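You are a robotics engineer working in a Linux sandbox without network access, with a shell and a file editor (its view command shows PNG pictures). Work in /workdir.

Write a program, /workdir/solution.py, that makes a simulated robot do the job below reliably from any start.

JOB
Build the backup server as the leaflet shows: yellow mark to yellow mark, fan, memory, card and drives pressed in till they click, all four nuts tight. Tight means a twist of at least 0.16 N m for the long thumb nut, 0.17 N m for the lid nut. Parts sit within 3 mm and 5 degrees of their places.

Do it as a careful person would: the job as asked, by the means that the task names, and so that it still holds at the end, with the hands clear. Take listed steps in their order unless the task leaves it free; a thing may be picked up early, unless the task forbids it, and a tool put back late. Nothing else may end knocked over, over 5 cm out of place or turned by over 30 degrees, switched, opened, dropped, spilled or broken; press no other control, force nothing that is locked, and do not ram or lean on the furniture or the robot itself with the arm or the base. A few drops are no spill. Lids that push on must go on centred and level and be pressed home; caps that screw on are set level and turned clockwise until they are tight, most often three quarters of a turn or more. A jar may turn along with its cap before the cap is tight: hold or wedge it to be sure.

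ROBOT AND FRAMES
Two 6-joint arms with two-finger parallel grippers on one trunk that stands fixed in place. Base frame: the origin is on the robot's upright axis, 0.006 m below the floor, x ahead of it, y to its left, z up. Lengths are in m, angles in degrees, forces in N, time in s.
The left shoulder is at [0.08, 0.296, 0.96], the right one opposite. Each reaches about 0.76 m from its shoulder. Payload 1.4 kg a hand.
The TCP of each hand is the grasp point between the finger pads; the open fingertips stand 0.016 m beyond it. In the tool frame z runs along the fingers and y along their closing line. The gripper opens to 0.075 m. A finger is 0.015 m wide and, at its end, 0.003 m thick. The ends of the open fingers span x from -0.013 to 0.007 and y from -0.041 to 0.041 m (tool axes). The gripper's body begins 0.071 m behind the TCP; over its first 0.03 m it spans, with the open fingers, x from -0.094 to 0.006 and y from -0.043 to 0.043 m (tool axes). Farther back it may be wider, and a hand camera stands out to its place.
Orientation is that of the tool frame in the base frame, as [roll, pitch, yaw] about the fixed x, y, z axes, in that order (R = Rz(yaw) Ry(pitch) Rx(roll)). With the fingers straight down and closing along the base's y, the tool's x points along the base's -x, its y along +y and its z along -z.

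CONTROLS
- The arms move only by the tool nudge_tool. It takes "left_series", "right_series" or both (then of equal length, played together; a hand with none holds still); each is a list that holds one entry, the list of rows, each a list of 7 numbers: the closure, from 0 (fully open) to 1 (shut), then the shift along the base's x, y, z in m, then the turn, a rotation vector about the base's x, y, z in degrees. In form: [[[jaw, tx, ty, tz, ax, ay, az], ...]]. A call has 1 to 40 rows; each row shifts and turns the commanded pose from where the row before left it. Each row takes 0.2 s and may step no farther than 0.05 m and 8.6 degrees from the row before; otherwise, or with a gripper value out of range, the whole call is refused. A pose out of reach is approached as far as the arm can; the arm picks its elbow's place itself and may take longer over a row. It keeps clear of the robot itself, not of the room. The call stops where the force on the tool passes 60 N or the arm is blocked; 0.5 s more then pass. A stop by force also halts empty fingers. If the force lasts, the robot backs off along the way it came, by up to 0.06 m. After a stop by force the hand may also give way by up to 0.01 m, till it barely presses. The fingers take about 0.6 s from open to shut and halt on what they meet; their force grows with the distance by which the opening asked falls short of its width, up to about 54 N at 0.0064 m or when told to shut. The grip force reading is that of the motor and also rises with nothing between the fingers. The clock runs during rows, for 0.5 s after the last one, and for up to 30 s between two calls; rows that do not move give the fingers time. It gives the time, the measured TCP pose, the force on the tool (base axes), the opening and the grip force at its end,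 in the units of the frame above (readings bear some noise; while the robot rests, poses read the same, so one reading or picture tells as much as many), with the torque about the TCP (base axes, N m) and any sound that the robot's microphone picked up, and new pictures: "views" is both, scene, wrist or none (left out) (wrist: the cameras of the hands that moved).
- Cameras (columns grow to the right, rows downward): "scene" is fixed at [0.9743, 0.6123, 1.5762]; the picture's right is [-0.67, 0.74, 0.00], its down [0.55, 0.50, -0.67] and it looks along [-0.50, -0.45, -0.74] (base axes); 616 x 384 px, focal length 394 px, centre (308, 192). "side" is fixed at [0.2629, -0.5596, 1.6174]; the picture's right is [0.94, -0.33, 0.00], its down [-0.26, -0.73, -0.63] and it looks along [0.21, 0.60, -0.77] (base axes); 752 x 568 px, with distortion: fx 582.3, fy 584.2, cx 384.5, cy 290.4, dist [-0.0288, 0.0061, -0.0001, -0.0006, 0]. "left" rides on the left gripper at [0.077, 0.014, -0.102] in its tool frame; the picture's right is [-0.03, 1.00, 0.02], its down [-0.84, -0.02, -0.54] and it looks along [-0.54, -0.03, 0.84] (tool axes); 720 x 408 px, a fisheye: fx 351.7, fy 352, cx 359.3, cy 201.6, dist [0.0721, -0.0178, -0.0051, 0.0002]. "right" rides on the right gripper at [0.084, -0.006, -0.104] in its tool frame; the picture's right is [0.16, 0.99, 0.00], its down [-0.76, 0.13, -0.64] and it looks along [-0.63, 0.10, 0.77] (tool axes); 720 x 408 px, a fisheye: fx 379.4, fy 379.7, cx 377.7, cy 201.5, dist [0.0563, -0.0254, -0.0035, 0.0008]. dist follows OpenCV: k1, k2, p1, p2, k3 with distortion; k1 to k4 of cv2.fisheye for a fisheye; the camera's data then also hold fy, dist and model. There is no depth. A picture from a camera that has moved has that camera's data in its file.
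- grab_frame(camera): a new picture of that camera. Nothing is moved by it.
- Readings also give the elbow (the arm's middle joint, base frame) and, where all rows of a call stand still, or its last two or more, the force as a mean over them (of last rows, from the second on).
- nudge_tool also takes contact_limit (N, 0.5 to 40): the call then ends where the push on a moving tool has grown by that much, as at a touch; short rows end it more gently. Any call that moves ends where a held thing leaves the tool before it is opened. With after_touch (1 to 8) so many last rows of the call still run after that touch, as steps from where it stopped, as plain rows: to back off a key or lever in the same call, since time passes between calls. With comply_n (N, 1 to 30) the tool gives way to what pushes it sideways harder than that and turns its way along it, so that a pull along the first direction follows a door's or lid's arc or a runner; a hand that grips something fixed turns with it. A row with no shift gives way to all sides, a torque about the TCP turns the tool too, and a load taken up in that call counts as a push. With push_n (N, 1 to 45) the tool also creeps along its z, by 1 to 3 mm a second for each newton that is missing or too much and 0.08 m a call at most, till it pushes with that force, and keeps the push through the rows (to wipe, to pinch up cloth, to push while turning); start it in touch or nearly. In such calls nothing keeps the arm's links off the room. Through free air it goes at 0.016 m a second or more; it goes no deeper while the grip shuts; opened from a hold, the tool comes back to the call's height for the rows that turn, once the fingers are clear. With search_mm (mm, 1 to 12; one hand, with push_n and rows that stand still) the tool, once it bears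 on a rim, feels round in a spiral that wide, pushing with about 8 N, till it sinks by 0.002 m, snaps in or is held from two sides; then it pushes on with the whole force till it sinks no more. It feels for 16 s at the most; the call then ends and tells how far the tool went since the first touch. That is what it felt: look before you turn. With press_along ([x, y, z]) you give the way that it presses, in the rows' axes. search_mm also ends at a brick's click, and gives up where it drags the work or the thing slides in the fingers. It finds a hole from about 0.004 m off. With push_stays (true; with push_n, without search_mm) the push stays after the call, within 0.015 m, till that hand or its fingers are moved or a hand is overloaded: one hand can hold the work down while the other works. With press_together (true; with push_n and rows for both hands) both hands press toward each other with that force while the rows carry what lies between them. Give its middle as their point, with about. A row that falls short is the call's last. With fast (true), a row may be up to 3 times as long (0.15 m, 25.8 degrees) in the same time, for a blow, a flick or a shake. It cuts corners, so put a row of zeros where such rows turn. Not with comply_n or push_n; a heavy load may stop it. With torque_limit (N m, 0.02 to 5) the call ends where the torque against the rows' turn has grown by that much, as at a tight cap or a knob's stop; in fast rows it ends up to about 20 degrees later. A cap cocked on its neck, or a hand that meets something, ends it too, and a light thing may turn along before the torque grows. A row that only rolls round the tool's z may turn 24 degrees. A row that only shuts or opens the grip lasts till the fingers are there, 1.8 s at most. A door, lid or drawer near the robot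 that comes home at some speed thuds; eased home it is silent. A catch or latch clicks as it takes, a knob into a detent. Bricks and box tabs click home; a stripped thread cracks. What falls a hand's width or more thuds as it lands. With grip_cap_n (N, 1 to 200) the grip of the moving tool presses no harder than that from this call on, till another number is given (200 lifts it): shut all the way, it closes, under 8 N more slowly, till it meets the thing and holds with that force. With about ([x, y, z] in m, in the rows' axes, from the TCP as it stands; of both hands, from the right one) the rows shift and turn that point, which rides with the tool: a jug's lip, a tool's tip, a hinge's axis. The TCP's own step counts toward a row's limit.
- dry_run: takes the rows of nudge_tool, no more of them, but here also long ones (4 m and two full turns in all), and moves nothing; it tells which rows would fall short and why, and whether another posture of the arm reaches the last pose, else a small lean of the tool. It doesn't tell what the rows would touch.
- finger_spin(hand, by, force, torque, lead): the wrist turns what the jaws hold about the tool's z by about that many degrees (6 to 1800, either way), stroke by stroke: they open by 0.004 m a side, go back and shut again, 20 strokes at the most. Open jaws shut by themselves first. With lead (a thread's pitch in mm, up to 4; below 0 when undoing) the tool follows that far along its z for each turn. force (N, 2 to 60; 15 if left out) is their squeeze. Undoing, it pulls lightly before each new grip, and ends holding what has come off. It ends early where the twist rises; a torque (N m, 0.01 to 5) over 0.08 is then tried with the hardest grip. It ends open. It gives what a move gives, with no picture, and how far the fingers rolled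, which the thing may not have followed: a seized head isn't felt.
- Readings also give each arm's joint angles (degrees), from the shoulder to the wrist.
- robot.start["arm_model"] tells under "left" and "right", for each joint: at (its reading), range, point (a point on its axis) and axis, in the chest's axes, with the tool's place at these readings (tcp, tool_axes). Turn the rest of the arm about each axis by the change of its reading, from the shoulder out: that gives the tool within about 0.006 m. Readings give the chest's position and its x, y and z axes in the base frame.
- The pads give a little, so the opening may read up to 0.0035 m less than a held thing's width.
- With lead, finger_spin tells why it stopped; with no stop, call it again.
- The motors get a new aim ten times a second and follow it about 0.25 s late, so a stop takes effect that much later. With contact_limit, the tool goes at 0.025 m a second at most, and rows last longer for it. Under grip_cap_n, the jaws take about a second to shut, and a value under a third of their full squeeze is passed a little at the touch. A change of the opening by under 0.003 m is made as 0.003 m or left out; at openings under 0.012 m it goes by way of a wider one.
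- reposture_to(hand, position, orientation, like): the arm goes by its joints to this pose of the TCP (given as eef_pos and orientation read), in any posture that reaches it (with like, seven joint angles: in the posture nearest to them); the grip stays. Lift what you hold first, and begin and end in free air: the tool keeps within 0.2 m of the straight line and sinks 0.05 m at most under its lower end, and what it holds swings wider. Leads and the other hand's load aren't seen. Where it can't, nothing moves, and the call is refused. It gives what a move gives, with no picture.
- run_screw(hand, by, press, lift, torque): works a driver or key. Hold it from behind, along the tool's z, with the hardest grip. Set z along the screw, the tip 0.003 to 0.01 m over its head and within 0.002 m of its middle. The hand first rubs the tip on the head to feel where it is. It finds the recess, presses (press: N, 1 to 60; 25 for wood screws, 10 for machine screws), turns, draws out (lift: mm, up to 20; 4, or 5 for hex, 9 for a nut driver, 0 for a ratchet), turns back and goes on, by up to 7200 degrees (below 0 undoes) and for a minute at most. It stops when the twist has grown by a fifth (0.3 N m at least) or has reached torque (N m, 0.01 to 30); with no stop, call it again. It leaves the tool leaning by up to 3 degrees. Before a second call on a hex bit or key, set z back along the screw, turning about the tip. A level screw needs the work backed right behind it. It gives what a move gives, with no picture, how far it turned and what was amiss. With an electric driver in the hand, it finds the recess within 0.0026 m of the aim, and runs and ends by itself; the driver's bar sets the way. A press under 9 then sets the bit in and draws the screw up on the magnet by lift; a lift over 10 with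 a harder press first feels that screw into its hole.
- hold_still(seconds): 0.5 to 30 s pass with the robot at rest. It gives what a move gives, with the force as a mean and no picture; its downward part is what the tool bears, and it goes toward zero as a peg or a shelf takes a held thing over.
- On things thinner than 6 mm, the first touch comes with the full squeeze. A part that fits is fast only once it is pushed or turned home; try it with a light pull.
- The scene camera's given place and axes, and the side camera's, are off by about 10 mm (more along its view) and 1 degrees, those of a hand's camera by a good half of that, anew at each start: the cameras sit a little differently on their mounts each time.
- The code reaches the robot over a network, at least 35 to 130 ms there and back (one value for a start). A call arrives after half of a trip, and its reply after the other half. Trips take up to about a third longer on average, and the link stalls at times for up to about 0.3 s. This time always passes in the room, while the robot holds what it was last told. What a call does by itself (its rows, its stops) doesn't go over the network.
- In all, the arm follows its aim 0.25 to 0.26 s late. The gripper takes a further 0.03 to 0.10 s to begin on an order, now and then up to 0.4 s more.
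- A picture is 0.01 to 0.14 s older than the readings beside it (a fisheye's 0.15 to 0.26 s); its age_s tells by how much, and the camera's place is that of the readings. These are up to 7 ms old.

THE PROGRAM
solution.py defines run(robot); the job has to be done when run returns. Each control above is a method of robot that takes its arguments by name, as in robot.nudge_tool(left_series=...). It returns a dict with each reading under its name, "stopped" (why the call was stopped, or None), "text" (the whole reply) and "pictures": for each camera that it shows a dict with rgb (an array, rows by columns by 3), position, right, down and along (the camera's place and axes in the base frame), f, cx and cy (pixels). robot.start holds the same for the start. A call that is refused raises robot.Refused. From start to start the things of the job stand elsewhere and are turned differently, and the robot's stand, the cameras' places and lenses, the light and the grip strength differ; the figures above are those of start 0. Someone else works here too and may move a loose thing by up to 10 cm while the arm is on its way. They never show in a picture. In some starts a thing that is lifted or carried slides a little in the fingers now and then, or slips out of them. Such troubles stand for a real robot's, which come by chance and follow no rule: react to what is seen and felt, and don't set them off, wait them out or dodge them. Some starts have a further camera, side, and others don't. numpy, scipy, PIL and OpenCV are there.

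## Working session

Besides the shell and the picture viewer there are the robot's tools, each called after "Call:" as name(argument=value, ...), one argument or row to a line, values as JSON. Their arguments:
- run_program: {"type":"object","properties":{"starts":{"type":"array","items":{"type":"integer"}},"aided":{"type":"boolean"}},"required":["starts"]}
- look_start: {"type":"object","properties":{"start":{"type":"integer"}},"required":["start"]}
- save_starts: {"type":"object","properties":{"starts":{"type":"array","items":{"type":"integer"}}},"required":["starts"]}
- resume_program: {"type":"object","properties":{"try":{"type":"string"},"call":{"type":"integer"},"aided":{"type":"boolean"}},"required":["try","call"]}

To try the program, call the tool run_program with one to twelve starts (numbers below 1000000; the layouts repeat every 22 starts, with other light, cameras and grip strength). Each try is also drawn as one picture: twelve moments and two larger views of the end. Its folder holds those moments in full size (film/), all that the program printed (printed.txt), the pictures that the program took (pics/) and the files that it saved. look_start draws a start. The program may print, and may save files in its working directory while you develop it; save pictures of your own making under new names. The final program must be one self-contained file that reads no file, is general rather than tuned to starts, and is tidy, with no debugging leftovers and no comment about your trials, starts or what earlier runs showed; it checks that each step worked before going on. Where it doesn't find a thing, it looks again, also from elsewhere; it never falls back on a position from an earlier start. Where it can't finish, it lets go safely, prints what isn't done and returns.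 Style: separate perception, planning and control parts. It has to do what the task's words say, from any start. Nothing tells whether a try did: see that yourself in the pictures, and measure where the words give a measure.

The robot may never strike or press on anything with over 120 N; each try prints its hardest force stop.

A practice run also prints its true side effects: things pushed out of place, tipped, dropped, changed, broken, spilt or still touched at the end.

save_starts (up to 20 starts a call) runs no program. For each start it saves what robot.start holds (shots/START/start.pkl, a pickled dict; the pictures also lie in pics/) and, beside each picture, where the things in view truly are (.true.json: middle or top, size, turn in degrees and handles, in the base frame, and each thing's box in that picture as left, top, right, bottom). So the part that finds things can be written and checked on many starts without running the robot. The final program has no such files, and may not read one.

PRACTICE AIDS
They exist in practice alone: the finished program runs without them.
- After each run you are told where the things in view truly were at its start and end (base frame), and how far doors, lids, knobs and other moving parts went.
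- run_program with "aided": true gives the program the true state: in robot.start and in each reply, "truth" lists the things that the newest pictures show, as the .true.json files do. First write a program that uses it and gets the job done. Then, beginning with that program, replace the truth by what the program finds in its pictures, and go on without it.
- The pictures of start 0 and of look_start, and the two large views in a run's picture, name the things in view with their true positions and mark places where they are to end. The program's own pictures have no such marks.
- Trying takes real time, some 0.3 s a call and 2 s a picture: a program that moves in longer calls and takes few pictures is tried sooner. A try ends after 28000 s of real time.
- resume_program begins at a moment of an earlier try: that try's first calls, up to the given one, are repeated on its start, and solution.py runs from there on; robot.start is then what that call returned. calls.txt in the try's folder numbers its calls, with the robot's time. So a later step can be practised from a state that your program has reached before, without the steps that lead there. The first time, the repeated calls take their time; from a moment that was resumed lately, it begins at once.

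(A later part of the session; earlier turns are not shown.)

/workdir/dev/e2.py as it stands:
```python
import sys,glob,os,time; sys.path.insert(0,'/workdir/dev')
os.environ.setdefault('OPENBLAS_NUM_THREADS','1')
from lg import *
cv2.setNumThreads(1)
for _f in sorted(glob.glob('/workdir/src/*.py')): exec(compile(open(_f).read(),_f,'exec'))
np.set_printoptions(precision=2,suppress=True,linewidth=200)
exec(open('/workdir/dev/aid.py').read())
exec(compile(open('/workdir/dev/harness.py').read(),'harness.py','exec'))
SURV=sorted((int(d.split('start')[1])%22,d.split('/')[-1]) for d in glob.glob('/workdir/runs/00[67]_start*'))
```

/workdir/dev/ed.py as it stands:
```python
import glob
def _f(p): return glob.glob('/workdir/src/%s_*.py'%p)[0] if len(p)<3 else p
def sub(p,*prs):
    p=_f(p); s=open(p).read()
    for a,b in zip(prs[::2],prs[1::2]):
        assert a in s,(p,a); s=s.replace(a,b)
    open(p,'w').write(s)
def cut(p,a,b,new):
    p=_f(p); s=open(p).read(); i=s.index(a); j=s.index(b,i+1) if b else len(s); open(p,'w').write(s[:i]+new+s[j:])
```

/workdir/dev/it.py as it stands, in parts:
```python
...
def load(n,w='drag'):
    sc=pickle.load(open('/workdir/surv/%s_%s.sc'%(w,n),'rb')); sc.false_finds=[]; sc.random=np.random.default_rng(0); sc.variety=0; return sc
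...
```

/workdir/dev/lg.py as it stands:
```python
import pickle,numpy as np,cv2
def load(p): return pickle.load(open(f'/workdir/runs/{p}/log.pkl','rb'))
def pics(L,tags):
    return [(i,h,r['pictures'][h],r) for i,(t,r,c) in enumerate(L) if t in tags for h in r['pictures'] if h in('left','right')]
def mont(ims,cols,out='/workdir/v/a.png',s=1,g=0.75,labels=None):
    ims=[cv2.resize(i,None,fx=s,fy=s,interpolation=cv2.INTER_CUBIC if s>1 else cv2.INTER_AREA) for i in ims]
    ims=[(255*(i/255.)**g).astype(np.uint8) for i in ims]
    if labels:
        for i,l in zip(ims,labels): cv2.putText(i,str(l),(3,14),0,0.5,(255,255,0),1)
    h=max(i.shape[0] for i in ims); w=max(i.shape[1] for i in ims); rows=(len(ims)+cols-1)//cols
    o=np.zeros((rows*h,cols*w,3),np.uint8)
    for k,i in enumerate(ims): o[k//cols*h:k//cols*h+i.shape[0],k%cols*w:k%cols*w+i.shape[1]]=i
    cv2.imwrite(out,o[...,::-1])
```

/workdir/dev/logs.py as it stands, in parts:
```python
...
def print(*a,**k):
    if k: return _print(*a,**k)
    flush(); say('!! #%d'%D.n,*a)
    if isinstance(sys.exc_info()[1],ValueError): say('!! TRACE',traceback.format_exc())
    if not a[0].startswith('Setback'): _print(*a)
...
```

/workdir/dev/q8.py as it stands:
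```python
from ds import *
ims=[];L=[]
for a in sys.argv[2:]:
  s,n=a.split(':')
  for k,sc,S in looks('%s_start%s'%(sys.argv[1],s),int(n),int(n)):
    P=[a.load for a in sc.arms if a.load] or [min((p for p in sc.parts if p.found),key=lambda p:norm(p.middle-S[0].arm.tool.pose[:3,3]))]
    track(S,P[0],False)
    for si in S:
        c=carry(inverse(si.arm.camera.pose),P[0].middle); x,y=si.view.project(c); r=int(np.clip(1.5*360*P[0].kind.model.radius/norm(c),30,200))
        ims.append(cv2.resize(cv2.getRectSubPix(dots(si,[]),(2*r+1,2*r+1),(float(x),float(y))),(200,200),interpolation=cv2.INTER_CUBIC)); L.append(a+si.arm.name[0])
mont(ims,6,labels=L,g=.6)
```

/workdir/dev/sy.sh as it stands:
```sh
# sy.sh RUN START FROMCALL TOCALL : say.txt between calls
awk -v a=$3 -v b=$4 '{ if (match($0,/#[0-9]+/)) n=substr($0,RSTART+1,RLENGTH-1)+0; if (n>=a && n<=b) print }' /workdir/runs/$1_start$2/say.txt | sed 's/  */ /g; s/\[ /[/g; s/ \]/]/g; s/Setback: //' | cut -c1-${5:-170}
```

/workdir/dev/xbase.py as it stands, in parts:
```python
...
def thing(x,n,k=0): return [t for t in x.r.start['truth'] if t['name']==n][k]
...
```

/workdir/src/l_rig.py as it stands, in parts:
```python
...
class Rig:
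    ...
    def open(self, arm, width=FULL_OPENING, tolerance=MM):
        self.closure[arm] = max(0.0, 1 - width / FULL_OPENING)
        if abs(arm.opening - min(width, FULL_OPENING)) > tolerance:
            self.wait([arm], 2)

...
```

```bash
cd /workdir && cat src/j_itinerary.py
```

```text
# =============================================================================
# Planning: a part's way to its seat, by way of the table or the other hand if need be
# =============================================================================

DETOUR = 6.0
SEAT, STAND, LAY, HAND_OVER = 'seat', 'stand', 'lay', 'hand over'
# The cost of the whole way, the hold it begins with, what is done first, and with which twin, resting pose or hold.
Move = namedtuple('Move', 'cost hold action target')
DETOURS = {STAND: (SINK, FAN, LID, THUMB_NUT, LID_NUT), LAY: (THUMB_NUT, LID_NUT), HAND_OVER: (PROCESSOR, SINK, FAN, *ON_EDGE)}
AROUND_HAND = np.moveaxis(np.mgrid[-160:170:6, -110:110:6, -290:80:6], 0, -1).astype(np.float32) * MM


def reach_costs(arm, places):
    """How awkward it is to take hold of something at each of these places from above."""
    tilts = np.arange(0, 60, 8)
    poses = turn(Z, heading((places - arm.linkage.root).T))[:, None] @ turn(Y, 180 - tilts)
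    poses[..., :3, 3] = places[:, None] + 0.04 * Z
    return (strain(arm, poses) + np.square(tilts / 16)).min(1)


def resting_poses(scene, part, giver, takers, bodies, lie):
    """Poses in which the giver can leave a part in the open for one of the takers, and how cramped each is."""
    def disc(radius):
        return cv2.getStructuringElement(cv2.MORPH_ELLIPSE, (2 * int(radius / CELL) + 1,) * 2)

    closed, outline = scene.lid.parent is scene.frame, carry(lie, part.kind.model.skin) * (1, 1, 0)
    server = [thing.body() for thing in (scene.frame, scene.lid) if thing.found and thing is not part and not closed]
    heights = ground(bodies, CHART + scene.table.pose[:3, 3]) + 0.02 * (ground(server, CHART) > 0)
    level = cv2.morphologyEx(heights, cv2.MORPH_GRADIENT, disc(min(outline.max(0)[:2].min(), 0.05) + 0.02)) < 1.5 * MM
    floor = (heights < scene.table.pose[2, 3] + 0.01) & (scene.overhang(CHART) < 0)
    floor |= closed & (abs(heights - scene.lid.pose[2, 3]) < 6 * MM)
    aside, boards = CHART @ scene.edge[:3, 1], [thing.middle @ scene.edge[:3, 1] for thing in scene.things[:3] if thing.found]
    cells = 3 * np.argwhere((level & floor & (aside > min(boards) - 0.1) & (aside < max(boards) + 0.1))[::3, ::3])
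    places = (CHART + heights[..., None] * Z)[tuple(cells.T)]
    turns = turn(Z, range(0, 360, 15))
    feet = places[:, None, None] + carry(turns, thinned(outline, 0.012))
    under = np.ravel_multi_index(np.rint((feet - CHART[0, 0]) / CELL).astype(int).T[:2], heights.shape, 'clip').T
    costs = np.exp(np.minimum(scene.overhang(feet).max(-1) / 0.012 + 3, 9))
    for margin, weight in (0.01, 3000), (0.028, 80), (0.055, 25):
        costs += weight * np.maximum(cv2.dilate(heights, disc(margin)).ravel()[under].max(-1) - places[:, 2:] - MM, 0)
    taking = np.min([reach_costs(arm, places) + grasps.costs.min() for arm, grasps in takers.items()], 0)
    chosen = []
    for index in np.argsort(costs.min(1) + taking + 0.4 * reach_costs(giver, places))[:400]:
        if len(chosen) < 10 and all(norm(places[index] - places[other]) > 0.035 for other in chosen):
            chosen.append(index)
    if not chosen:
        raise Setback(f'there is no room to set the {part.kind.name} down')
    poses = np.array([shift(*places[index]) for index in chosen])[:, None] @ turns @ lie
    return poses.reshape(-1, 4, 4), costs[chosen].ravel()


def set_down_costs(scene, arm, part, poses, widths, takers, bodies, lie=np.eye(4)):
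    """For each grasp the least cost of leaving the part for one of the takers' grasps, and the resting pose for that."""
    rests, costs = resting_poses(scene, part, arm, takers, bodies, lie)
    taking = []
    for taker, (grasps, spans, onward) in takers.items():
        onward = onward + np.square(slant(lie @ grasps) / 60)
        best = np.argsort(onward)[:16]
        taking.append(onward[best] + holding_costs(taker, rests[:, None] @ grasps[best], opening_for(spans[best]), bodies, 0.035))
    costs = scene.varied(costs + np.hstack(taking).min(1))
    rests, costs = (array[costs <= costs.min() + 12] for array in (rests, costs))
    costs = costs[:, None] + holding_costs(arm, rests[:, None] @ poses, widths + PICK_SPREAD, bodies, 0.025, MM)
    return costs.min(0) + np.square(slant(lie @ poses) / 40), rests[costs.argmin(0)]


def grasps_all_round(arm, part):
    """The grasps on a part; those on a round one from four sides."""
    (poses, widths, costs), sides = grasps_for(arm, part), turn(Z, range(0, 360, 90 if part.kind.round else 360))
    return Grasps((sides[:, None] @ poses).reshape(-1, 4, 4), *np.tile([widths, costs], len(sides)))


@lru_cache(maxsize=None)
def room_round(arm):
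    """The gap to the half-open hand, at each point of a grid in the tool's axes."""
    room = np.ones(AROUND_HAND.shape[:3], np.float32)
    for sphere in hand_spheres(arm, 24).astype(np.float32):
        room = np.minimum(room, norm(AROUND_HAND - sphere[:3]) - 1.35 * sphere[3])
    return room


def meeting_poses(scene):
    """Poses, turned every way, that a part may have between the two hands."""
    random, poses = np.random.default_rng(0), np.tile(np.eye(4), (6000, 1, 1))
    poses[:, :3, :3] = Rotation.from_quat(random.standard_normal((len(poses), 4))).as_matrix()
    poses[:, :3, 3] = random.uniform((0.3, -0.1, 0.17), (0.48, 0.1, 0.26), (len(poses), 3))
    return scene.table.pose @ poses


def meeting_ease(scene, arm, poses):
    """How easily (0 to 1) the arm holds a part, for each grasp and each meeting pose."""
    meetings = meeting_poses(scene)
    costs = [strain(arm, meetings @ pose) + 0.3 * strain(arm, meetings @ (pose @ shift(z=-APPROACH))) for pose in poses]
    return np.exp(-0.6 * np.float32(costs))


def meeting_pose(scene, giving, taking):
    """Where a part can best pass from one hold to the other, if anywhere."""
    holds, bodies = (giving, taking), scene.bodies(without=[giving.arm.load]) + [OFF_LIMITS]
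    ease = np.prod([meeting_ease(scene, hold.arm, [hold.pose])[0] for hold in holds], 0)
    for pose in meeting_poses(scene)[np.argsort(-ease)[:min(np.count_nonzero(ease), 60)]]:
        a, b = (arm_spheres(arm, arm.linkage.angles_for(pose @ grasp @ [shift(), shift(z=-APPROACH)]), opening_for(width), False)
                for arm, grasp, width in holds)
        if gaps(np.hstack([a, b]), bodies).min() > 0.02 and sphere_gaps(a, b[0]).min() > 0:
            return pose
    return None


class Itinerary:
    """What it costs to get a part into a seat from any grasp: at once, by setting it down, or by handing it over."""

    def __init__(self, scene, part, seat):
        self.scene, self.part, self.seat = scene, part, seat
        self.grasps, self.direct = {arm: grasps_all_round(arm, part) for arm in scene.arms}, {}
        for arm in scene.arms:
            poses, widths, costs = grasps_for(arm, part)
            self.direct[arm] = np.resize(self.seating(arm, poses, widths)[0] + costs, len(self.grasps[arm].costs))
        self.least = min(costs.min() for costs in self.direct.values())

    def seating(self, arm, poses, widths):
        """For each grasp the cost of seating the part with it, and the twin of the seat for that."""
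        costs = self.scene.varied(seat_costs(self.scene, arm, self.part, self.seat, poses, widths))
        return costs.min(0), self.part.kind.twins[costs.argmin(0)]

    @cached_property
    def ease(self):
        return {arm: meeting_ease(self.scene, arm, grasps.poses) for arm, grasps in self.grasps.items()}

    def handovers(self, arm, poses, ease):
        """The cost of passing the part from each of these grasps to each of the other hand's."""
        other, rows = self.scene.other(arm), []
        for pose in poses:
            spheres = placed(hand_spheres(other, 24), inverse(pose) @ self.grasps[other].poses)
            cells = np.moveaxis(spheres[..., :3] - AROUND_HAND[0, 0, 0], -1, 0) / (6 * MM)
            rows.append((map_coordinates(room_round(arm), cells, order=1, cval=1) - 1.35 * spheres[..., 3]).min(1))
        choice = ease @ self.ease[other].T
        costs = DETOUR + 8 * np.exp(-np.array(rows) / (7 * MM)) + 1 / (choice + 0.01)
        return np.where((np.array(rows) > 3 * MM) & (choice > 0.1), costs, np.inf)

    @cached_property
    def relayed(self):
        """For each grasp the cost of getting to the seat with up to two handovers."""
        left, right = self.scene.arms
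        links, costs = self.handovers(left, self.grasps[left].poses, self.ease[left]), self.direct
        for _ in range(2):
            onward = {left: (links + costs[right]).min(1), right: (links.T + costs[left]).min(1)}
            costs = {arm: np.minimum(self.direct[arm], self.grasps[arm].costs + onward[arm]) for arm in onward}
        return costs

    def handing_over(self, arm, poses, widths):
        """For each grasp the costs of getting to the seat by way of each of the other hand's holds, and these holds."""
        other = self.scene.other(arm)
        costs = self.handovers(arm, poses, meeting_ease(self.scene, arm, poses)) + self.relayed[other]
        return costs, [[Hold(other, pose, width) for pose, width, _ in zip(*self.grasps[other])]] * len(poses)

    def standing(self, arm, poses, widths):
        """For each grasp the cost of getting to the seat by standing the part somewhere, and the resting pose."""
        takers = {taker: grasps._replace(costs=self.direct[taker] + DETOUR) for taker, grasps in self.grasps.items()}
        return set_down_costs(self.scene, arm, self.part, poses, widths, takers, self.scene.bodies(without=[self.part]))

    def laying(self, arm, poses, widths):
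        """The same for a nut that is first laid on its side, so that it can be taken at a slant and then stood up."""
        part, onward = self.part, self.least + 2 * DETOUR + 4
        takers = {taker: grasps._replace(costs=np.where(abs(slant(grasps.poses) - 45) < 6, grasps.costs + onward, np.inf))
                  for taker, grasps in self.grasps.items()}
        radius, _, length = part.kind.model.corners.max(0) * part.scale
        lie, spins = shift(-length / 2, 0, radius) @ turn(Y, 90), turn(Z, -heading(poses[:, :3, 2].T))
        costs, rests = set_down_costs(self.scene, arm, part, spins @ poses, widths, takers, self.scene.bodies(without=[part]), lie)
        return costs, rests @ spins

    def moves(self, action, arm, grasps):
        """The moves of one sort from these grasps, the best first."""
        poses, widths, costs = grasps
        held = poses if arm.load else inverse([squared(self.part.kind, local) for local in inverse(poses)])
        onward = {SEAT: self.seating, STAND: self.standing, LAY: self.laying, HAND_OVER: self.handing_over}[action]
        further, targets = onward(arm, held, widths)
        costs = costs[:, None] + further.reshape(len(costs), -1)
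        for k, way in zip(*np.unravel_index(np.argsort(costs, None)[:min(np.isfinite(costs).sum(), 40)], costs.shape)):
            target = targets[k][way] if action == HAND_OVER else targets[k]
            if action != HAND_OVER or meeting_pose(self.scene, Hold(arm, held[k], widths[k]), target) is not None:
                yield Move(costs[k, way], Hold(arm, poses[k], widths[k]), action, target)

    def best_move(self, starts, reluctance=0):
        """The best first move from any of these grasps, given for each arm. Seating at once costs the reluctance more."""
        moves = [Move(np.inf, None, None, None)]
        floor = self.least + min((grasps.costs.min() for grasps in starts.values()), default=np.inf)
        for (action, detours), arm in pairs(((SEAT, 0), (STAND, 1.2), (HAND_OVER, 2), (LAY, 3)), starts):
            if cheapest(moves).cost > floor + detours * DETOUR and (action == SEAT or self.part.kind in DETOURS[action]):
                moves += [move._replace(cost=move.cost + reluctance * (action == SEAT))
                          for move in itertools.islice(self.moves(action, arm, starts[arm]), 1)]
        return cheapest(moves)

    def best_hold(self):
        """The hold that is best in the seat itself."""
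        if not np.isfinite(self.least):
            raise Setback(f'no hand gets to the {self.part.kind.name} in its seat')
        arm = min(self.direct, key=lambda arm: self.direct[arm].min())
        best = self.scene.varied(self.direct[arm]).argmin()
        return Hold(arm, self.grasps[arm].poses[best], self.grasps[arm].widths[best])

    def from_rest(self):
        starts = {}
        for arm in self.scene.arms:
            costs, poses = pick_costs(self.scene, arm, self.part)
            able = np.isfinite(costs)
            if able.any():
                starts[arm] = Grasps(poses[able], grasps_for(arm, self.part).widths[able], costs[able])
        return self.best_move(starts)

    def from_hold(self, hold, has_failed):
        return self.best_move({hold.arm: Grasps(hold.pose[None], np.array([hold.width]), np.zeros(1))}, 5 * DETOUR * has_failed)
```

```bash
cd /workdir/dev && python - <<'EOF'
import pickle,numpy as np
with open('/workdir/runs/023_start169/log.pk','rb') as f:
    for n in range(628):
        name,kw,r=pickle.load(f)
        if n>=614: print(n,round(r['t'],1),[round(x*1e3) for x in r['right_eef_pos']],round(r['right_grip_width']*1e3),r['right_ft_force'],[(t['name'][-5:],[round(x*1e3) for x in t['centre']],t['tilt']) for t in r.get('truth') or [] if t['name'].endswith(('parts board','module'))])
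EOF
```

```text
614 1038.9 [468, -292, 818] 23 [-0.1, 0.2, 1.1] [('odule', [465, -280, 768], 9), ('odule', [503, -277, 768], 9), ('board', [507, -310, 758], 0)]
615 1040.2 [459, -280, 801] 23 [-8.7, -1.3, 0.2] [('odule', [465, -280, 768], 9), ('odule', [503, -277, 768], 9), ('board', [507, -310, 758], 0)]
616 1041.0 [462, -282, 802] 23 [-4.5, -0.2, 0.0] [('odule', [465, -280, 768], 9), ('odule', [503, -277, 768], 9), ('board', [507, -310, 758], 0)]
617 1042.2 [462, -278, 784] 23 [-5.8, -1.1, 2.1] [('odule', [465, -280, 768], 9), ('odule', [503, -277, 768], 9), ('board', [507, -310, 758], 0)]
618 1042.9 [460, -279, 781] 23 [-0.4, 0.3, 1.3] [('odule', [465, -280, 768], 9), ('odule', [503, -277, 768], 9), ('board', [507, -310, 758], 0)]
619 1043.7 [460, -280, 780] 23 [1.0, 0.6, 0.0] [('odule', [465, -280, 768], 9), ('odule', [503, -277, 768], 9), ('board', [507, -310, 758], 0)]
620 1044.8 [457, -276, 775] 23 [-8.5, -0.5, 1.9] [('odule', [465, -280, 768], 9), ('odule', [503, -277, 768], 9), ('board', [507, -310, 758], 0)]
621 1045.6 [457, -275, 775] 23 [-4.3, -0.9, 0.4] [('odule', [465, -280, 768], 9), ('odule', [503, -277, 768], 9), ('board', [507, -310, 758], 0)]
622 1046.4 [457, -274, 774] 23 [9.3, 0.4, -2.3] [('odule', [465, -280, 768], 8), ('odule', [503, -277, 768], 9), ('board', [507, -310, 758], 0)]
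623 1047.2 [458, -273, 774] 23 [3.1, -0.7, -0.1] [('odule', [465, -280, 768], 9), ('odule', [503, -277, 768], 9), ('board', [507, -310, 758], 0)]
624 1048.0 [458, -274, 777] 23 [9.7, 0.9, -2.1] [('odule', [465, -280, 768], 9), ('odule', [503, -277, 768], 9), ('board', [507, -310, 758], 0)]
625 1049.4 [463, -274, 777] 5 [2.2, -0.7, 0.8] [('odule', [465, -279, 770], 11), ('odule', [499, -277, 768], 9), ('board', [503, -310, 758], 0)]
626 1051.2 [461, -276, 810] 5 [-6.7, 0.2, -1.6] [('odule', [463, -282, 803], 12), ('odule', [499, -277, 768], 9), ('board', [503, -310, 758], 0)]
627 1052.0 [461, -276, 810] 5 [-1.2, -0.4, -2.0] [('odule', [463, -282, 803], 12), ('odule', [499, -277, 768], 9), ('board', [503, -310, 758], 0)]
```

```bash
cd /workdir/dev && sh sy.sh 023 171 1058 1080 200 | grep -v 'checkpoint'; sed -n '/^class Sight/,$p' ../src/e_scene.py
```

```text
 #1059 look l:nut 0.90/67 d2.0
 in hand [0.1 0.4 -1.8 -3.2 2.4 0.3]
 vantage True el 22 d 0.29 apart 69 cpu 0.2
 #1062 look l:frame 0.68/129 d0.6 r:frame 0.61/114 d1.7 l:lid 0.98/224 d0.5 r:lid 0.98/157 d0.7 l:nut 0.87/73 d2.3 r:nut 0.91/48 d1.3
 was [-1.7 4.2 27.7] est [-1.1 3.5 27.9 -1.1 -0.3 0.3] true [-0.3 3.1 27.9 1. 4.]
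 #1065 look l:frame 0.67/133 d0.3 r:frame 0.64/110 d0.2 r:lid 0.97/161 d0.5 l:lid 0.97/201 d0.2 l:nut 0.81/75 d0.3 r:nut 0.81/46 d1.5
 was [0.7 -0.5 16.] est [1. -0.3 16.3 -0.3 -0.7 -0.2] true [1.8 -0.7 16.1 1. 4.]
 #1066 look r:frame 0.64/111 d0.1 l:frame 0.66/134 d0.2 r:lid 0.98/160 d0.5 l:lid 0.97/201 d0.1 l:nut 0.88/80 d0.4 r:nut 0.81/46 d0.9
 was [1. -0.3 16.3] est [1.1 -0.3 16.3 -0.2 -1. -0.3] true [1.8 -0.7 16.1 1. 4.]
 #1071 look l:frame 0.69/129 d0.7 r:frame 0.69/106 d0.2 l:lid 0.99/194 d0.4 r:lid 0.97/160 d0.5 l:nut 0.93/94 d6.1
 was [0.1 -0.2 11.3] est [1.4 2.5 16. 34.3 -8.8 -9.5] true [0.9 -0.8 11.2 1. 4.]
!! #1071 the left arm cannot reach that far.
 #1073 look l:nut 0.88/65 d1.3
 #1074 nudge_tool None | left hand out of reach, approached as far as the arm can: row 15 (row 15: the arm would meet the other arm; short by 0.015 m and 6.0 degrees)
!! #1074 the left arm is hindered by the robot itself.
 #1075 look l:nut 0.78/92 d1.8
!! #1075 the lid nut cannot be put out of the way.
 #1076 look l:nut 0.76/92 d1.0
 #1077 nudge_tool None | right hand out of reach, approached as far as the arm can: row 2 (row 2: the arm would meet the other arm; short by 0.012 m and 3.0 degrees)
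!! #1077 the right arm is hindered by the robot itself.
 #1078 look l:nut 0.90/75 d4.3
 #1079 nudge_tool None | right hand out of reach, approached as far as the arm can: row 1 (row 1: the arm would meet the other arm; short by 0.013 m and 3.0 degrees)
class Sight:
    """A picture just taken by an arm's camera, to be compared with the scene."""

    def __init__(self, scene, arm, picture):
        self.scene, self.arm, self.view = scene, arm, View(picture)

    def as_seen(self, bodies):
        to_camera = inverse(self.arm.camera.pose)
        return [body._replace(pose=to_camera @ body.pose) for body in bodies]

    @property
    def hands(self):
        return self.as_seen([arm.body() for arm in self.scene.arms])

    @cached_property
    def past_hands(self):
        """The picture, blanked where the hands are in the way."""
        return np.where(self.view.covered(self.hands)[..., None], np.float32(np.nan), self.view.image)

    def relative(self, node, scaled):
        """A node's pose in the camera's axes, and how its look changes with each unknown."""
        camera, origin = self.arm.camera, node.pose[:3, 3]
        pose = inverse(camera.pose) @ node.pose
        slopes = step_axes(camera.pose).T @ (node.slopes(origin) - camera.slopes(origin))
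        if scaled:
            slopes[:3, node.size.slots] = -pose[:3, 3:] / node.scale
        return pose, slopes

    def believe(self, node, fit, error, scaled=True):
        """Takes a fit into the belief; the error is that of the model."""
        scale = node.scale if scaled else 1

        def measure():
            pose, slopes = self.relative(node, scaled)
            pose[:3, 3] *= scale / node.scale if scaled else 1
            return step_between(pose, fit.pose), slopes

        information = fit.information @ inverse(np.eye(6) + error @ fit.information)
        self.scene.belief.fuse(measure, information, rounds=3 if norm(measure()[0][:3]) > 4 * MM else 1)

    def fit_fingers(self):
        """Learns how the camera sits on the hand."""
        error = doubt(0.4, 0.15)
        covariance = self.scene.belief.doubt(self.relative(self.arm.tool, False)[1]) + error
        hand, = self.as_seen([self.arm.body()])
        start = rough_fit(self.view, hand, [], self.view.image, covariance)
        fit = fine_fit(self.view, hand._replace(pose=start), [], hand.pose, covariance)
        if fit.score > 0.65:
            self.believe(self.arm.tool, fit, error, scaled=False)
        return fit

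    def model_error(self, thing):
        """How far a fit may be off because edges lie a little otherwise than modelled: most of all in depth."""
        middle, radius = carry(inverse(self.arm.camera.pose), thing.middle), thing.kind.model.radius
        blur = (0.2 * MM + 0.0007 * norm(middle)) / radius
        return doubt(0.2, np.degrees(0.6 * blur)) + np.pad(np.outer(middle, middle) * blur ** 2, (0, 3))

    def fit(self, thing, leeway=None):
        """Looks for a thing near where it is believed to be, or a leeway (its parent's axes) farther."""
        covariance = self.scene.belief.doubt(self.relative(thing, True)[1]) + doubt(0.3, 0.2)
        if leeway is not None:
            axes = step_axes(inverse(self.arm.camera.pose) @ thing.base)
            covariance = covariance + axes @ leeway @ axes.T
        body, *others, table = self.as_seen([thing.body()] + self.scene.bodies(without=[thing]))
        others.append(table._replace(pose=table.pose @ shift(z=-0.03)))
        start = rough_fit(self.view, body, others, self.past_hands, covariance)
        return fine_fit(self.view, body._replace(pose=start), others + self.hands, body.pose, covariance + self.model_error(thing))

    def overlap(self, thing, pose):
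        """How well (0 to 1) a thing at a pose accounts for what shows of its telltale colours round about it."""
        view, corners = self.view, carry(pose, thing.kind.model.corners * thing.scale)
        pixels, margin = view.project(corners), 0.02 * view.focal[0] / norm(corners).mean()
        low, high = np.clip([pixels.min(0) - margin, pixels.max(0) + margin], 0, view.size)
        window = np.stack(np.meshgrid(*np.linspace(low, high, 56).T), -1)
        depth, colours = view.drawn([thing.body()._replace(pose=pose)], window)
        behind, backdrop = view.drawn(self.as_seen(self.scene.bodies(without=[thing])) + self.hands, window)
        telltales, inside = TELLTALES[thing.kind], view.inside(window)
        shown = unexplained(tones_of(view, window) - self.arm.grey, backdrop)[inside][:, telltales] / 255
        claimed = np.where(depth < behind + 4 * MM, colours, ROOM)[inside][:, None] == telltales
        return 2 * shown[claimed].sum() / (shown.sum() + claimed.sum() + 1)

    def blankness(self, thing, pose):
        """How little (0 to 1) shows of the rims that a thing at a pose would have within its outline."""
        edges = outline(self.view, thing.body()._replace(pose=pose), self.hands, 700, (1.2,), creases=True)
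        inner = np.equal(*edges.colours[0])
        if inner.sum() < 3:
            return 0.3
        profiles = sample(self.view.image, edges.pixels[inner, None] + edges.across[inner, None] * np.arange(-3, 4)[:, None])
        return 1 / (1 + np.median(norm(np.ptp(profiles, axis=1))) / 20)

    def take(self, thing, fit):
        """Believes a fit that is good enough, and tells whether it was.

        A black thing shows few of its edges, and a lid nut in the other hand is easily taken for the fingers round it."""
        half_hidden = thing.kind is LID_NUT and thing is self.scene.other(self.arm).load
        good = fit.score > (0.36 if thing.kind is FAN else 0.7 if half_hidden else 0.5)
        if good:
            self.believe(thing, fit, self.model_error(thing))
        return good


def match(sights, thing, leeway):
    """How well a thing can be fitted to the pictures, counting each by how much of it shows."""
    scores, weights = [0.5], [10]
    for sight in sights:
        fit = sight.fit(thing, leeway)
        score = (fit.score + sight.overlap(thing, fit.pose)) / 2 if thing.kind in TELLTALES else fit.score
        scores.append(score - sight.blankness(thing, fit.pose) / 4 if thing.kind is LID_NUT else score)
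        weights.append(min(fit.count, 100))
    return np.average(scores, weights=weights)


def reconsider(sights, thing, leeway, trials):
    """Tries a thing in other poses on its parent, each with its leeway, and keeps one that looks clearly better."""
    options = [(-max(match(sights, thing, leeway) + 0.1, 0.75 if thing.kind is LID_NUT else 0.55), thing.local, 0)]
    for thing.local, wider in trials:
        options.append((-match(sights, thing, wider), thing.local, wider))
    _, thing.local, wider = cheapest(options)
    thing.loosen(wider)


def rolled(part, degrees):
    """A part's pose on its parent, were it turned about its longest line."""
    model = part.kind.model
    return part.local @ turned_about(np.eye(4), model.middle * part.scale, np.eye(3)[np.ptp(model.corners, axis=0).argmax()], degrees)


def catch_slip(sights, arm):
    """Tries a load that fits badly slid and swung far between the pads, and a memory module also edge for edge."""
    thing, trials = arm.load, []
    if match(sights, thing, arm.slip(1)) < 0.75:
        slides = [shift(*slide * arm.tool.pose[2, :3] * (-1, 0, -1)) for slide in (0, 0.012)]
        swings = [turned_about(np.eye(4), PADS, Y, side * angle) for side, angle in pairs(SIDES, (12, 24, 36, 50, 65, 80))]
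        trials = [(move @ thing.local, arm.slip(share)) for moves, share in ((slides, 3), (swings, 1.5)) for move in moves]
    trials += [(rolled(thing, 180), arm.slip(1))] * (thing.kind is MEMORY)
    if trials:
        reconsider(sights, thing, arm.slip(1), trials)


def catch_topple(sights, part):
    """Tries a thin part that is believed to stand on its edge lying flat, to either side."""
    trials = []
    for side in SIDES:
        flat = rolled(part, 90 * side)
        drop = np.diff([carry(pose, part.kind.model.corners * part.scale)[:, 2].min() for pose in (part.local, flat)])[0]
        trials += [(shift(*(flat[:3, 2] * share - Z) * drop) @ flat, AT_REST) for share in (0, 1.3)]
    reconsider(sights, part, AT_REST, trials)


def catch_tumble(sights, nut):
    """Tries a lid nut upright and on its side, turned every way: its outline is much the same in all of these."""
    skin, head = nut.kind.model.skin * nut.scale, np.array(nut.kind.pinches[0].middle) * MM
    trials = []
    for lie in np.eye(4), *(turn(Z, range(0, 360, 30)) @ turn(Y, 87)):
        drop = carry(lie, skin)[:, 2].min() - carry(nut.local, skin)[:, 2].min()
        trials.append((shift(*(carry(nut.local, head) - carry(lie, head))[:2], -drop) @ lie, AT_REST))
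    reconsider(sights, nut, AT_REST, trials)


def track(sights, thing, unsteady):
    """Brings a thing's pose up to date, and tells whether it was seen. It may have slid on what bears it."""
    scene = sights[0].scene
    leeway = IN_SEAT if thing.parent is scene.frame else AT_REST if thing in scene.parts else ON_TABLE
    if unsteady and thing.kind in THIN and thing.pose[2, 2] > 0.5:
        catch_topple(sights, thing)
    if unsteady and thing.kind is LID_NUT:
        catch_tumble(sights, thing)
    for arm in scene.arms:
        if arm.load is thing:
            catch_slip(sights, arm)
            leeway = arm.slip(1)
    fits = [(sight.fit(thing, leeway), sight.fit(thing), sight) for sight in sights]
    if any(moved.score > max(fit.score, 0.53) + 0.07 and moved.count > max(0.7 * fit.count, 25) for moved, fit, _ in fits):
        thing.loosen(leeway)
    fits.sort(key=lambda row: -row[0].score * min(row[0].count, 100))
    return any([sight.take(thing, sight.fit(thing)) for *_, sight in fits])
```

```bash
cd /workdir/dev && python q8.py 023 171:1066 171:1071 >/dev/null 2>&1; cat ds.py | head -30; head -c 1500 n6.py; echo; head -c 1200 n5.py
```

```text
from e2 import *
def items(pat):
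    for f in sorted(glob.glob('/workdir/ds/%s.pkl'%pat)):
        out,G=pickle.load(open(f,'rb'))
        for run,k,b,V,i,st,e in out:
            sc=pickle.loads(b); S=[]
            for a in sc.arms: a.grey=G[a.name]
            for h,v in V:
                si=Sight.__new__(Sight); si.scene,si.arm,si.view=sc,sc.arms[h=='right'],v; S.append(si)
            yield run,k,sc,S,sc.parts[i],st,e
def crop(si,p,n=200):
    c=carry(inverse(si.arm.camera.pose),p.middle); x,y=si.view.project(c); r=int(np.clip(1.7*360*p.kind.model.radius/norm(c),40,200))
    return cv2.resize(cv2.getRectSubPix(dots(si,[p]),(2*r+1,2*r+1),(float(np.clip(round(x),0,719)),float(np.clip(round(y),0,407)))),(n,n),interpolation=cv2.INTER_AREA if 2*r>n else cv2.INTER_CUBIC)
from n2 import *
import e2
def rec(sights,thing,leeway,trials):
    l=thing.local; m=match(sights,thing,leeway); o=[]
    for thing.local,w in trials: o.append(match(sights,thing,w))
    thing.local=l; print('%.2f'%m,(np.array(o)*100).round().astype(int))
e2.reconsider=rec
for a in sys.argv[1:]:
    r,s,*ks=a.split(':')
    for run,k,st,sc,p,tr,S,t in cases('/workdir/ds/ln_0%s_start%s.pk'%(r,s)):
        if str(k) in ks:
            for th in sc.landmarks_near(p.middle): track(S,th,False)
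            print(s,k,t['tilt'],end=' '); track(S,p,not any(a.load for a in sc.arms))

from n2 import *
def one(f):
    E=[]
    for run,k,st,sc,p,tr,S,t in cases(f):
        for th in sc.landmarks_near(p.middle): track(S,th,False)
        held=any(a.load for a in sc.arms); z=p.pose[:3,2]; tl=angle_between(z,Z); lw=p.parent is S[0].arm.tool and S[0].arm.slip(1)
        lw=[a.slip(1) for a in sc.arms if a.load]+[AT_REST]; m0=match(S,p,lw[0])
        track(S,p,not held)
        E.append((run[:3]+':'+run[9:],k,'H'*held,round(tl),t['tilt'],round(angle_between(p.pose[:3,2],Z)),round(m0,2),round(match(S,p,lw[0]),2),round(angle_between(p.pose[:3,2],z))))
    return E
if __name__=='__main__':
    from multiprocessing import Pool
    with Pool(2) as p: E=sum(p.map(one,sorted(glob.glob('/workdir/ds/ln_0%s*.pk'%sys.argv[1]))),[])
    print(len(E),np.percentile([e[6] for e in E],[2,10,25,50,90]))
    for e in E:
        if abs(e[3]-e[4])>=15 or e[8]>15: print(*e[:8],end='; ')
```

View /workdir/v/a.png

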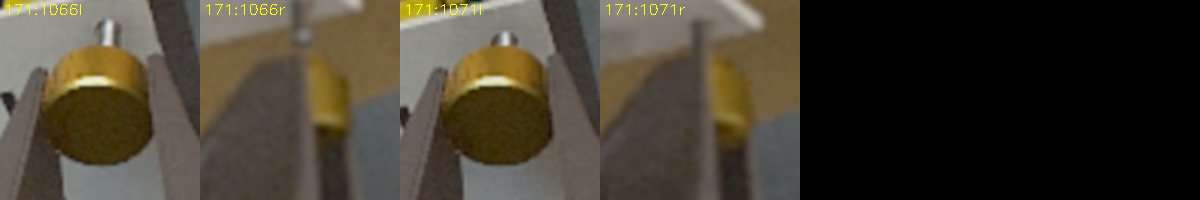

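```bash
cd /workdir/dev && cat n1.py | cut -c1-220; ls ../ds | tr '\n' ' '; cat > /tmp/e.py <<'EOF'
from ed import *
sub('e', '''    thing, trials = arm.load, []
''', '''    thing, trials = arm.load, []
    sights = [sight for sight in sights if sight.arm is arm or thing.kind is not LID_NUT]
''')
EOF
PYTHONPATH=. python /tmp/e.py
```

```text
from e2 import *
def one(run):
    try: txt=open('/workdir/runs/%s/say.txt'%run).read()
    except Exception: return
    m=re.search(r'STEP 11 lid nut.*?#(\d+)',txt,re.S)
    if not m: return
    out=[]; seat={}; cur=None; tr={}
    for l in txt.split('\n'):
        q=re.match(r'\* STEP (\d+)',l)
        if q: cur=int(q[1])
        q=re.search(r'#(\d+) look',l)
        if q: k=int(q[1]); seat[k]=cur
        q=re.search(r'was .* est \[(.*?)\] true \[(.*?)\]',l)
        if q: tr[k]=np.array(q[1].split(),float),np.array(q[2].split(),float)
    try:
      for k,(nm,kw,r) in enumerate(read_log(run)):
        if r.get('truth'): D.truth=r['truth']+[t for t in D.truth if all(o['name']!=t['name'] for o in r['truth'])]
        if k>=int(m[1]) and k in seat and os.path.exists('/workdir/runs/%s/sc_%d.pkl'%(run,k)):
            sc=scene_at(run,k); arms=[a for a in sc.arms if a.name in r['pictures']]
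            P=[a.load for a in sc.arms if a.load] or [p for p in sc.loose_parts() if p.kind is LID_NUT and norm(p.middle-arms[0].tool.pose[:3,3])<.07]
            if P and sum(o[1]==seat[k] for o in out)<12:
                out.append((k,seat[k],sc.parts.index(P[0]),tr.get(k),{a.name:r['pictures'][a.name] for a in arms},min((t for t in D.truth if t['name']=='lid nut'),key=lambda t:norm(P[0].middle-t['centre']))))
    except Exception as e: print(run,repr(e)[:80])
    pickle.dump(out,open('/workdir/ds/ln_%s.pk'%run,'wb')); return run,len(out)
if __name__=='__main__':
    from multiprocessing import Pool
    with Pool(2) as p: print([o for o in p.map(one,[d.split('/')[-1] for d in sorted(glob.glob('/workdir/runs/0%s_start*'%sys.argv[1]))],1) if o])
018_start100.pkl 018_start104.pkl 018_start105.pkl 018_start88.pkl 018_start89.pkl 018_start91.pkl 018_start94.pkl 018_start97.pkl 018_start98.pkl 018_start99.pkl 019_start112.pkl 019_start114.pkl 019_start117.pkl 019_start118.pkl 019_start125.pkl 019_start128.pkl 019_start129.pkl 019_start131.pkl ln_017_start73.pk ln_017_start74.pk ln_017_start81.pk ln_017_start85.pk ln_017_start87.pk ln_018_start100.pk ln_018_start104.pk ln_018_start88.pk ln_018_start91.pk ln_018_start94.pk ln_018_start97.pk ln_018_start98.pk ln_018_start99.pk ln_019_start112.pk ln_019_start117.pk ln_019_start118.pk ln_019_start125.pk ln_019_start129.pk ln_019_start131.pk ln_020_start134.pk ln_020_start137.pk ln_020_start145.pk ln_020_start146.pk ln_020_start152.pk ln_020_start153.pk ln_022_start157.pk ln_022_start158.pk ln_022_start160.pk ln_022_start161.pk ln_022_start162.pk ln_022_start163.pk 
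```

```bash
cd /workdir/dev && python n1.py 23 && time python n5.py '[12]' | cut -c1-2500
```

```text
[('023_start164', 19), ('023_start165', 18), ('023_start166', 17), ('023_start169', 15), ('023_start170', 12), ('023_start171', 19)]
549 [0.35 0.58 0.68 0.76 0.85]
018:104 1249  88 0 88 0.41 0.38; 019:117 1178  90 0 90 0.69 0.72; 019:117 1181  90 0 89 0.75 0.75; 019:117 1189 H 89 0 86 0.76 0.76; 019:131 1374  1 57 1 0.41 0.46; 019:131 1380  1 57 1 0.37 0.37; 020:153 1334 H 1 19 14 0.55 0.73; 022:157 972 H 1 2 59 0.71 0.76; 022:160 1311 H 0 4 29 0.63 0.7; 022:160 1323 H 0 4 30 0.73 0.74; 022:163 799  2 85 89 0.56 0.75; 022:163 803  10 85 85 0.62 0.79; 022:163 810 H 9 86 84 0.63 0.82; 022:163 813 H 1 78 76 0.63 0.87; 022:163 816 H 1 77 75 0.53 0.91; 022:163 817 H 0 77 76 0.6 0.85; 022:163 826 H 1 79 76 0.66 0.73; 022:163 828 H 2 79 77 0.67 0.74; 022:163 831 H 0 80 77 0.69 0.84; 022:163 832 H 0 80 77 0.73 0.82; 022:163 837 H 0 81 78 0.65 0.75; 022:163 847 H 1 83 81 0.64 0.91; 023:166 944  1 85 83 0.46 0.86; 023:171 1066 H 1 4 35 0.5 0.65; 023:171 1073 H 35 4 35 0.76 0.82; 023:171 1078 H 15 23 25 0.66 0.73; 
real	2m45.589s
user	5m9.934s
sys	0m1.896s
```

```bash
cd /workdir/dev && python n6.py 20:153:1334 22:157:972 22:160:1311:1323 23:171:1066:1071 22:163:810:813:816:817:826:828:831 | cut -c1-200
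```

```text
153 1334 19 0.58 [75 82 72 58 33 35 42 59 75 76 76 34 43 37]
157 972 2 0.60 [64 49 60 60 38 77 76 68 57 35 50 71 72 68]
160 1311 4 0.62 [60 63 68 44 46 43 40 27 65 75 59 68 56 58]
160 1323 4 0.67 [69 52 73 45 52 31 42 55 68 78 71 52 53 56]
171 1066 4 0.74 [76 72 73 73 77 24 50 55 77 86 83 53 57 55]
171 1071 4 0.75 [75 72 75 75 73 12 59 63 74 69 82 84 51 53]
163 810 86 0.63 [65 62 66 66 46 26 32 53 57 70 71 84 82 81]
163 813 78 0.68 [65 60 67 62 29 34 39 41 66 77 81 80 83 87]
163 816 77 0.64 [65 69 68 67 66 48 51 58 64 76 71 87 87 81]
163 817 77 0.59 [66 64 65 64 55 41 56 66 63 78 58 80 87 86]
163 826 79 0.62 [65 63 63 64 68 47 74 65 64 65 43 77 89 85]
163 828 79 0.65 [64 51 67 46 49 54 60 65 64 74 80 80 89 90]
163 831 80 0.71 [70 50 71 64 48 50 53 75 66 63 72 80 87 88]
```

```bash
cd /workdir/dev && sh sy.sh 023 170 76 85 170 | grep -v checkpoint; python - <<'EOF'
from e2 import *
import glob
ims=[cv2.resize(cv2.imread(f)[...,::-1],(720,408),interpolation=cv2.INTER_AREA) for f in sorted(glob.glob('/workdir/runs/023_start170/o_*')) if re.search(r'o_0*(79|1042)\D',f)]
print(len(ims)); cv2.imwrite('/workdir/v/a.png',np.hstack(ims)[...,::-1])
EOF
```

```text
 #77 look l:nut 0.84/72 d0.8
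 in hand [0.2 -0.4 -0.6 0.9 4.7 -0.3]
 #79 look l:board 1.00/115 d2.6 l:lid 1.00/169 d1.0 l:frame 0.79/257 d1.3
 #80 look l:nut 0.91/60 d5.9
2
```

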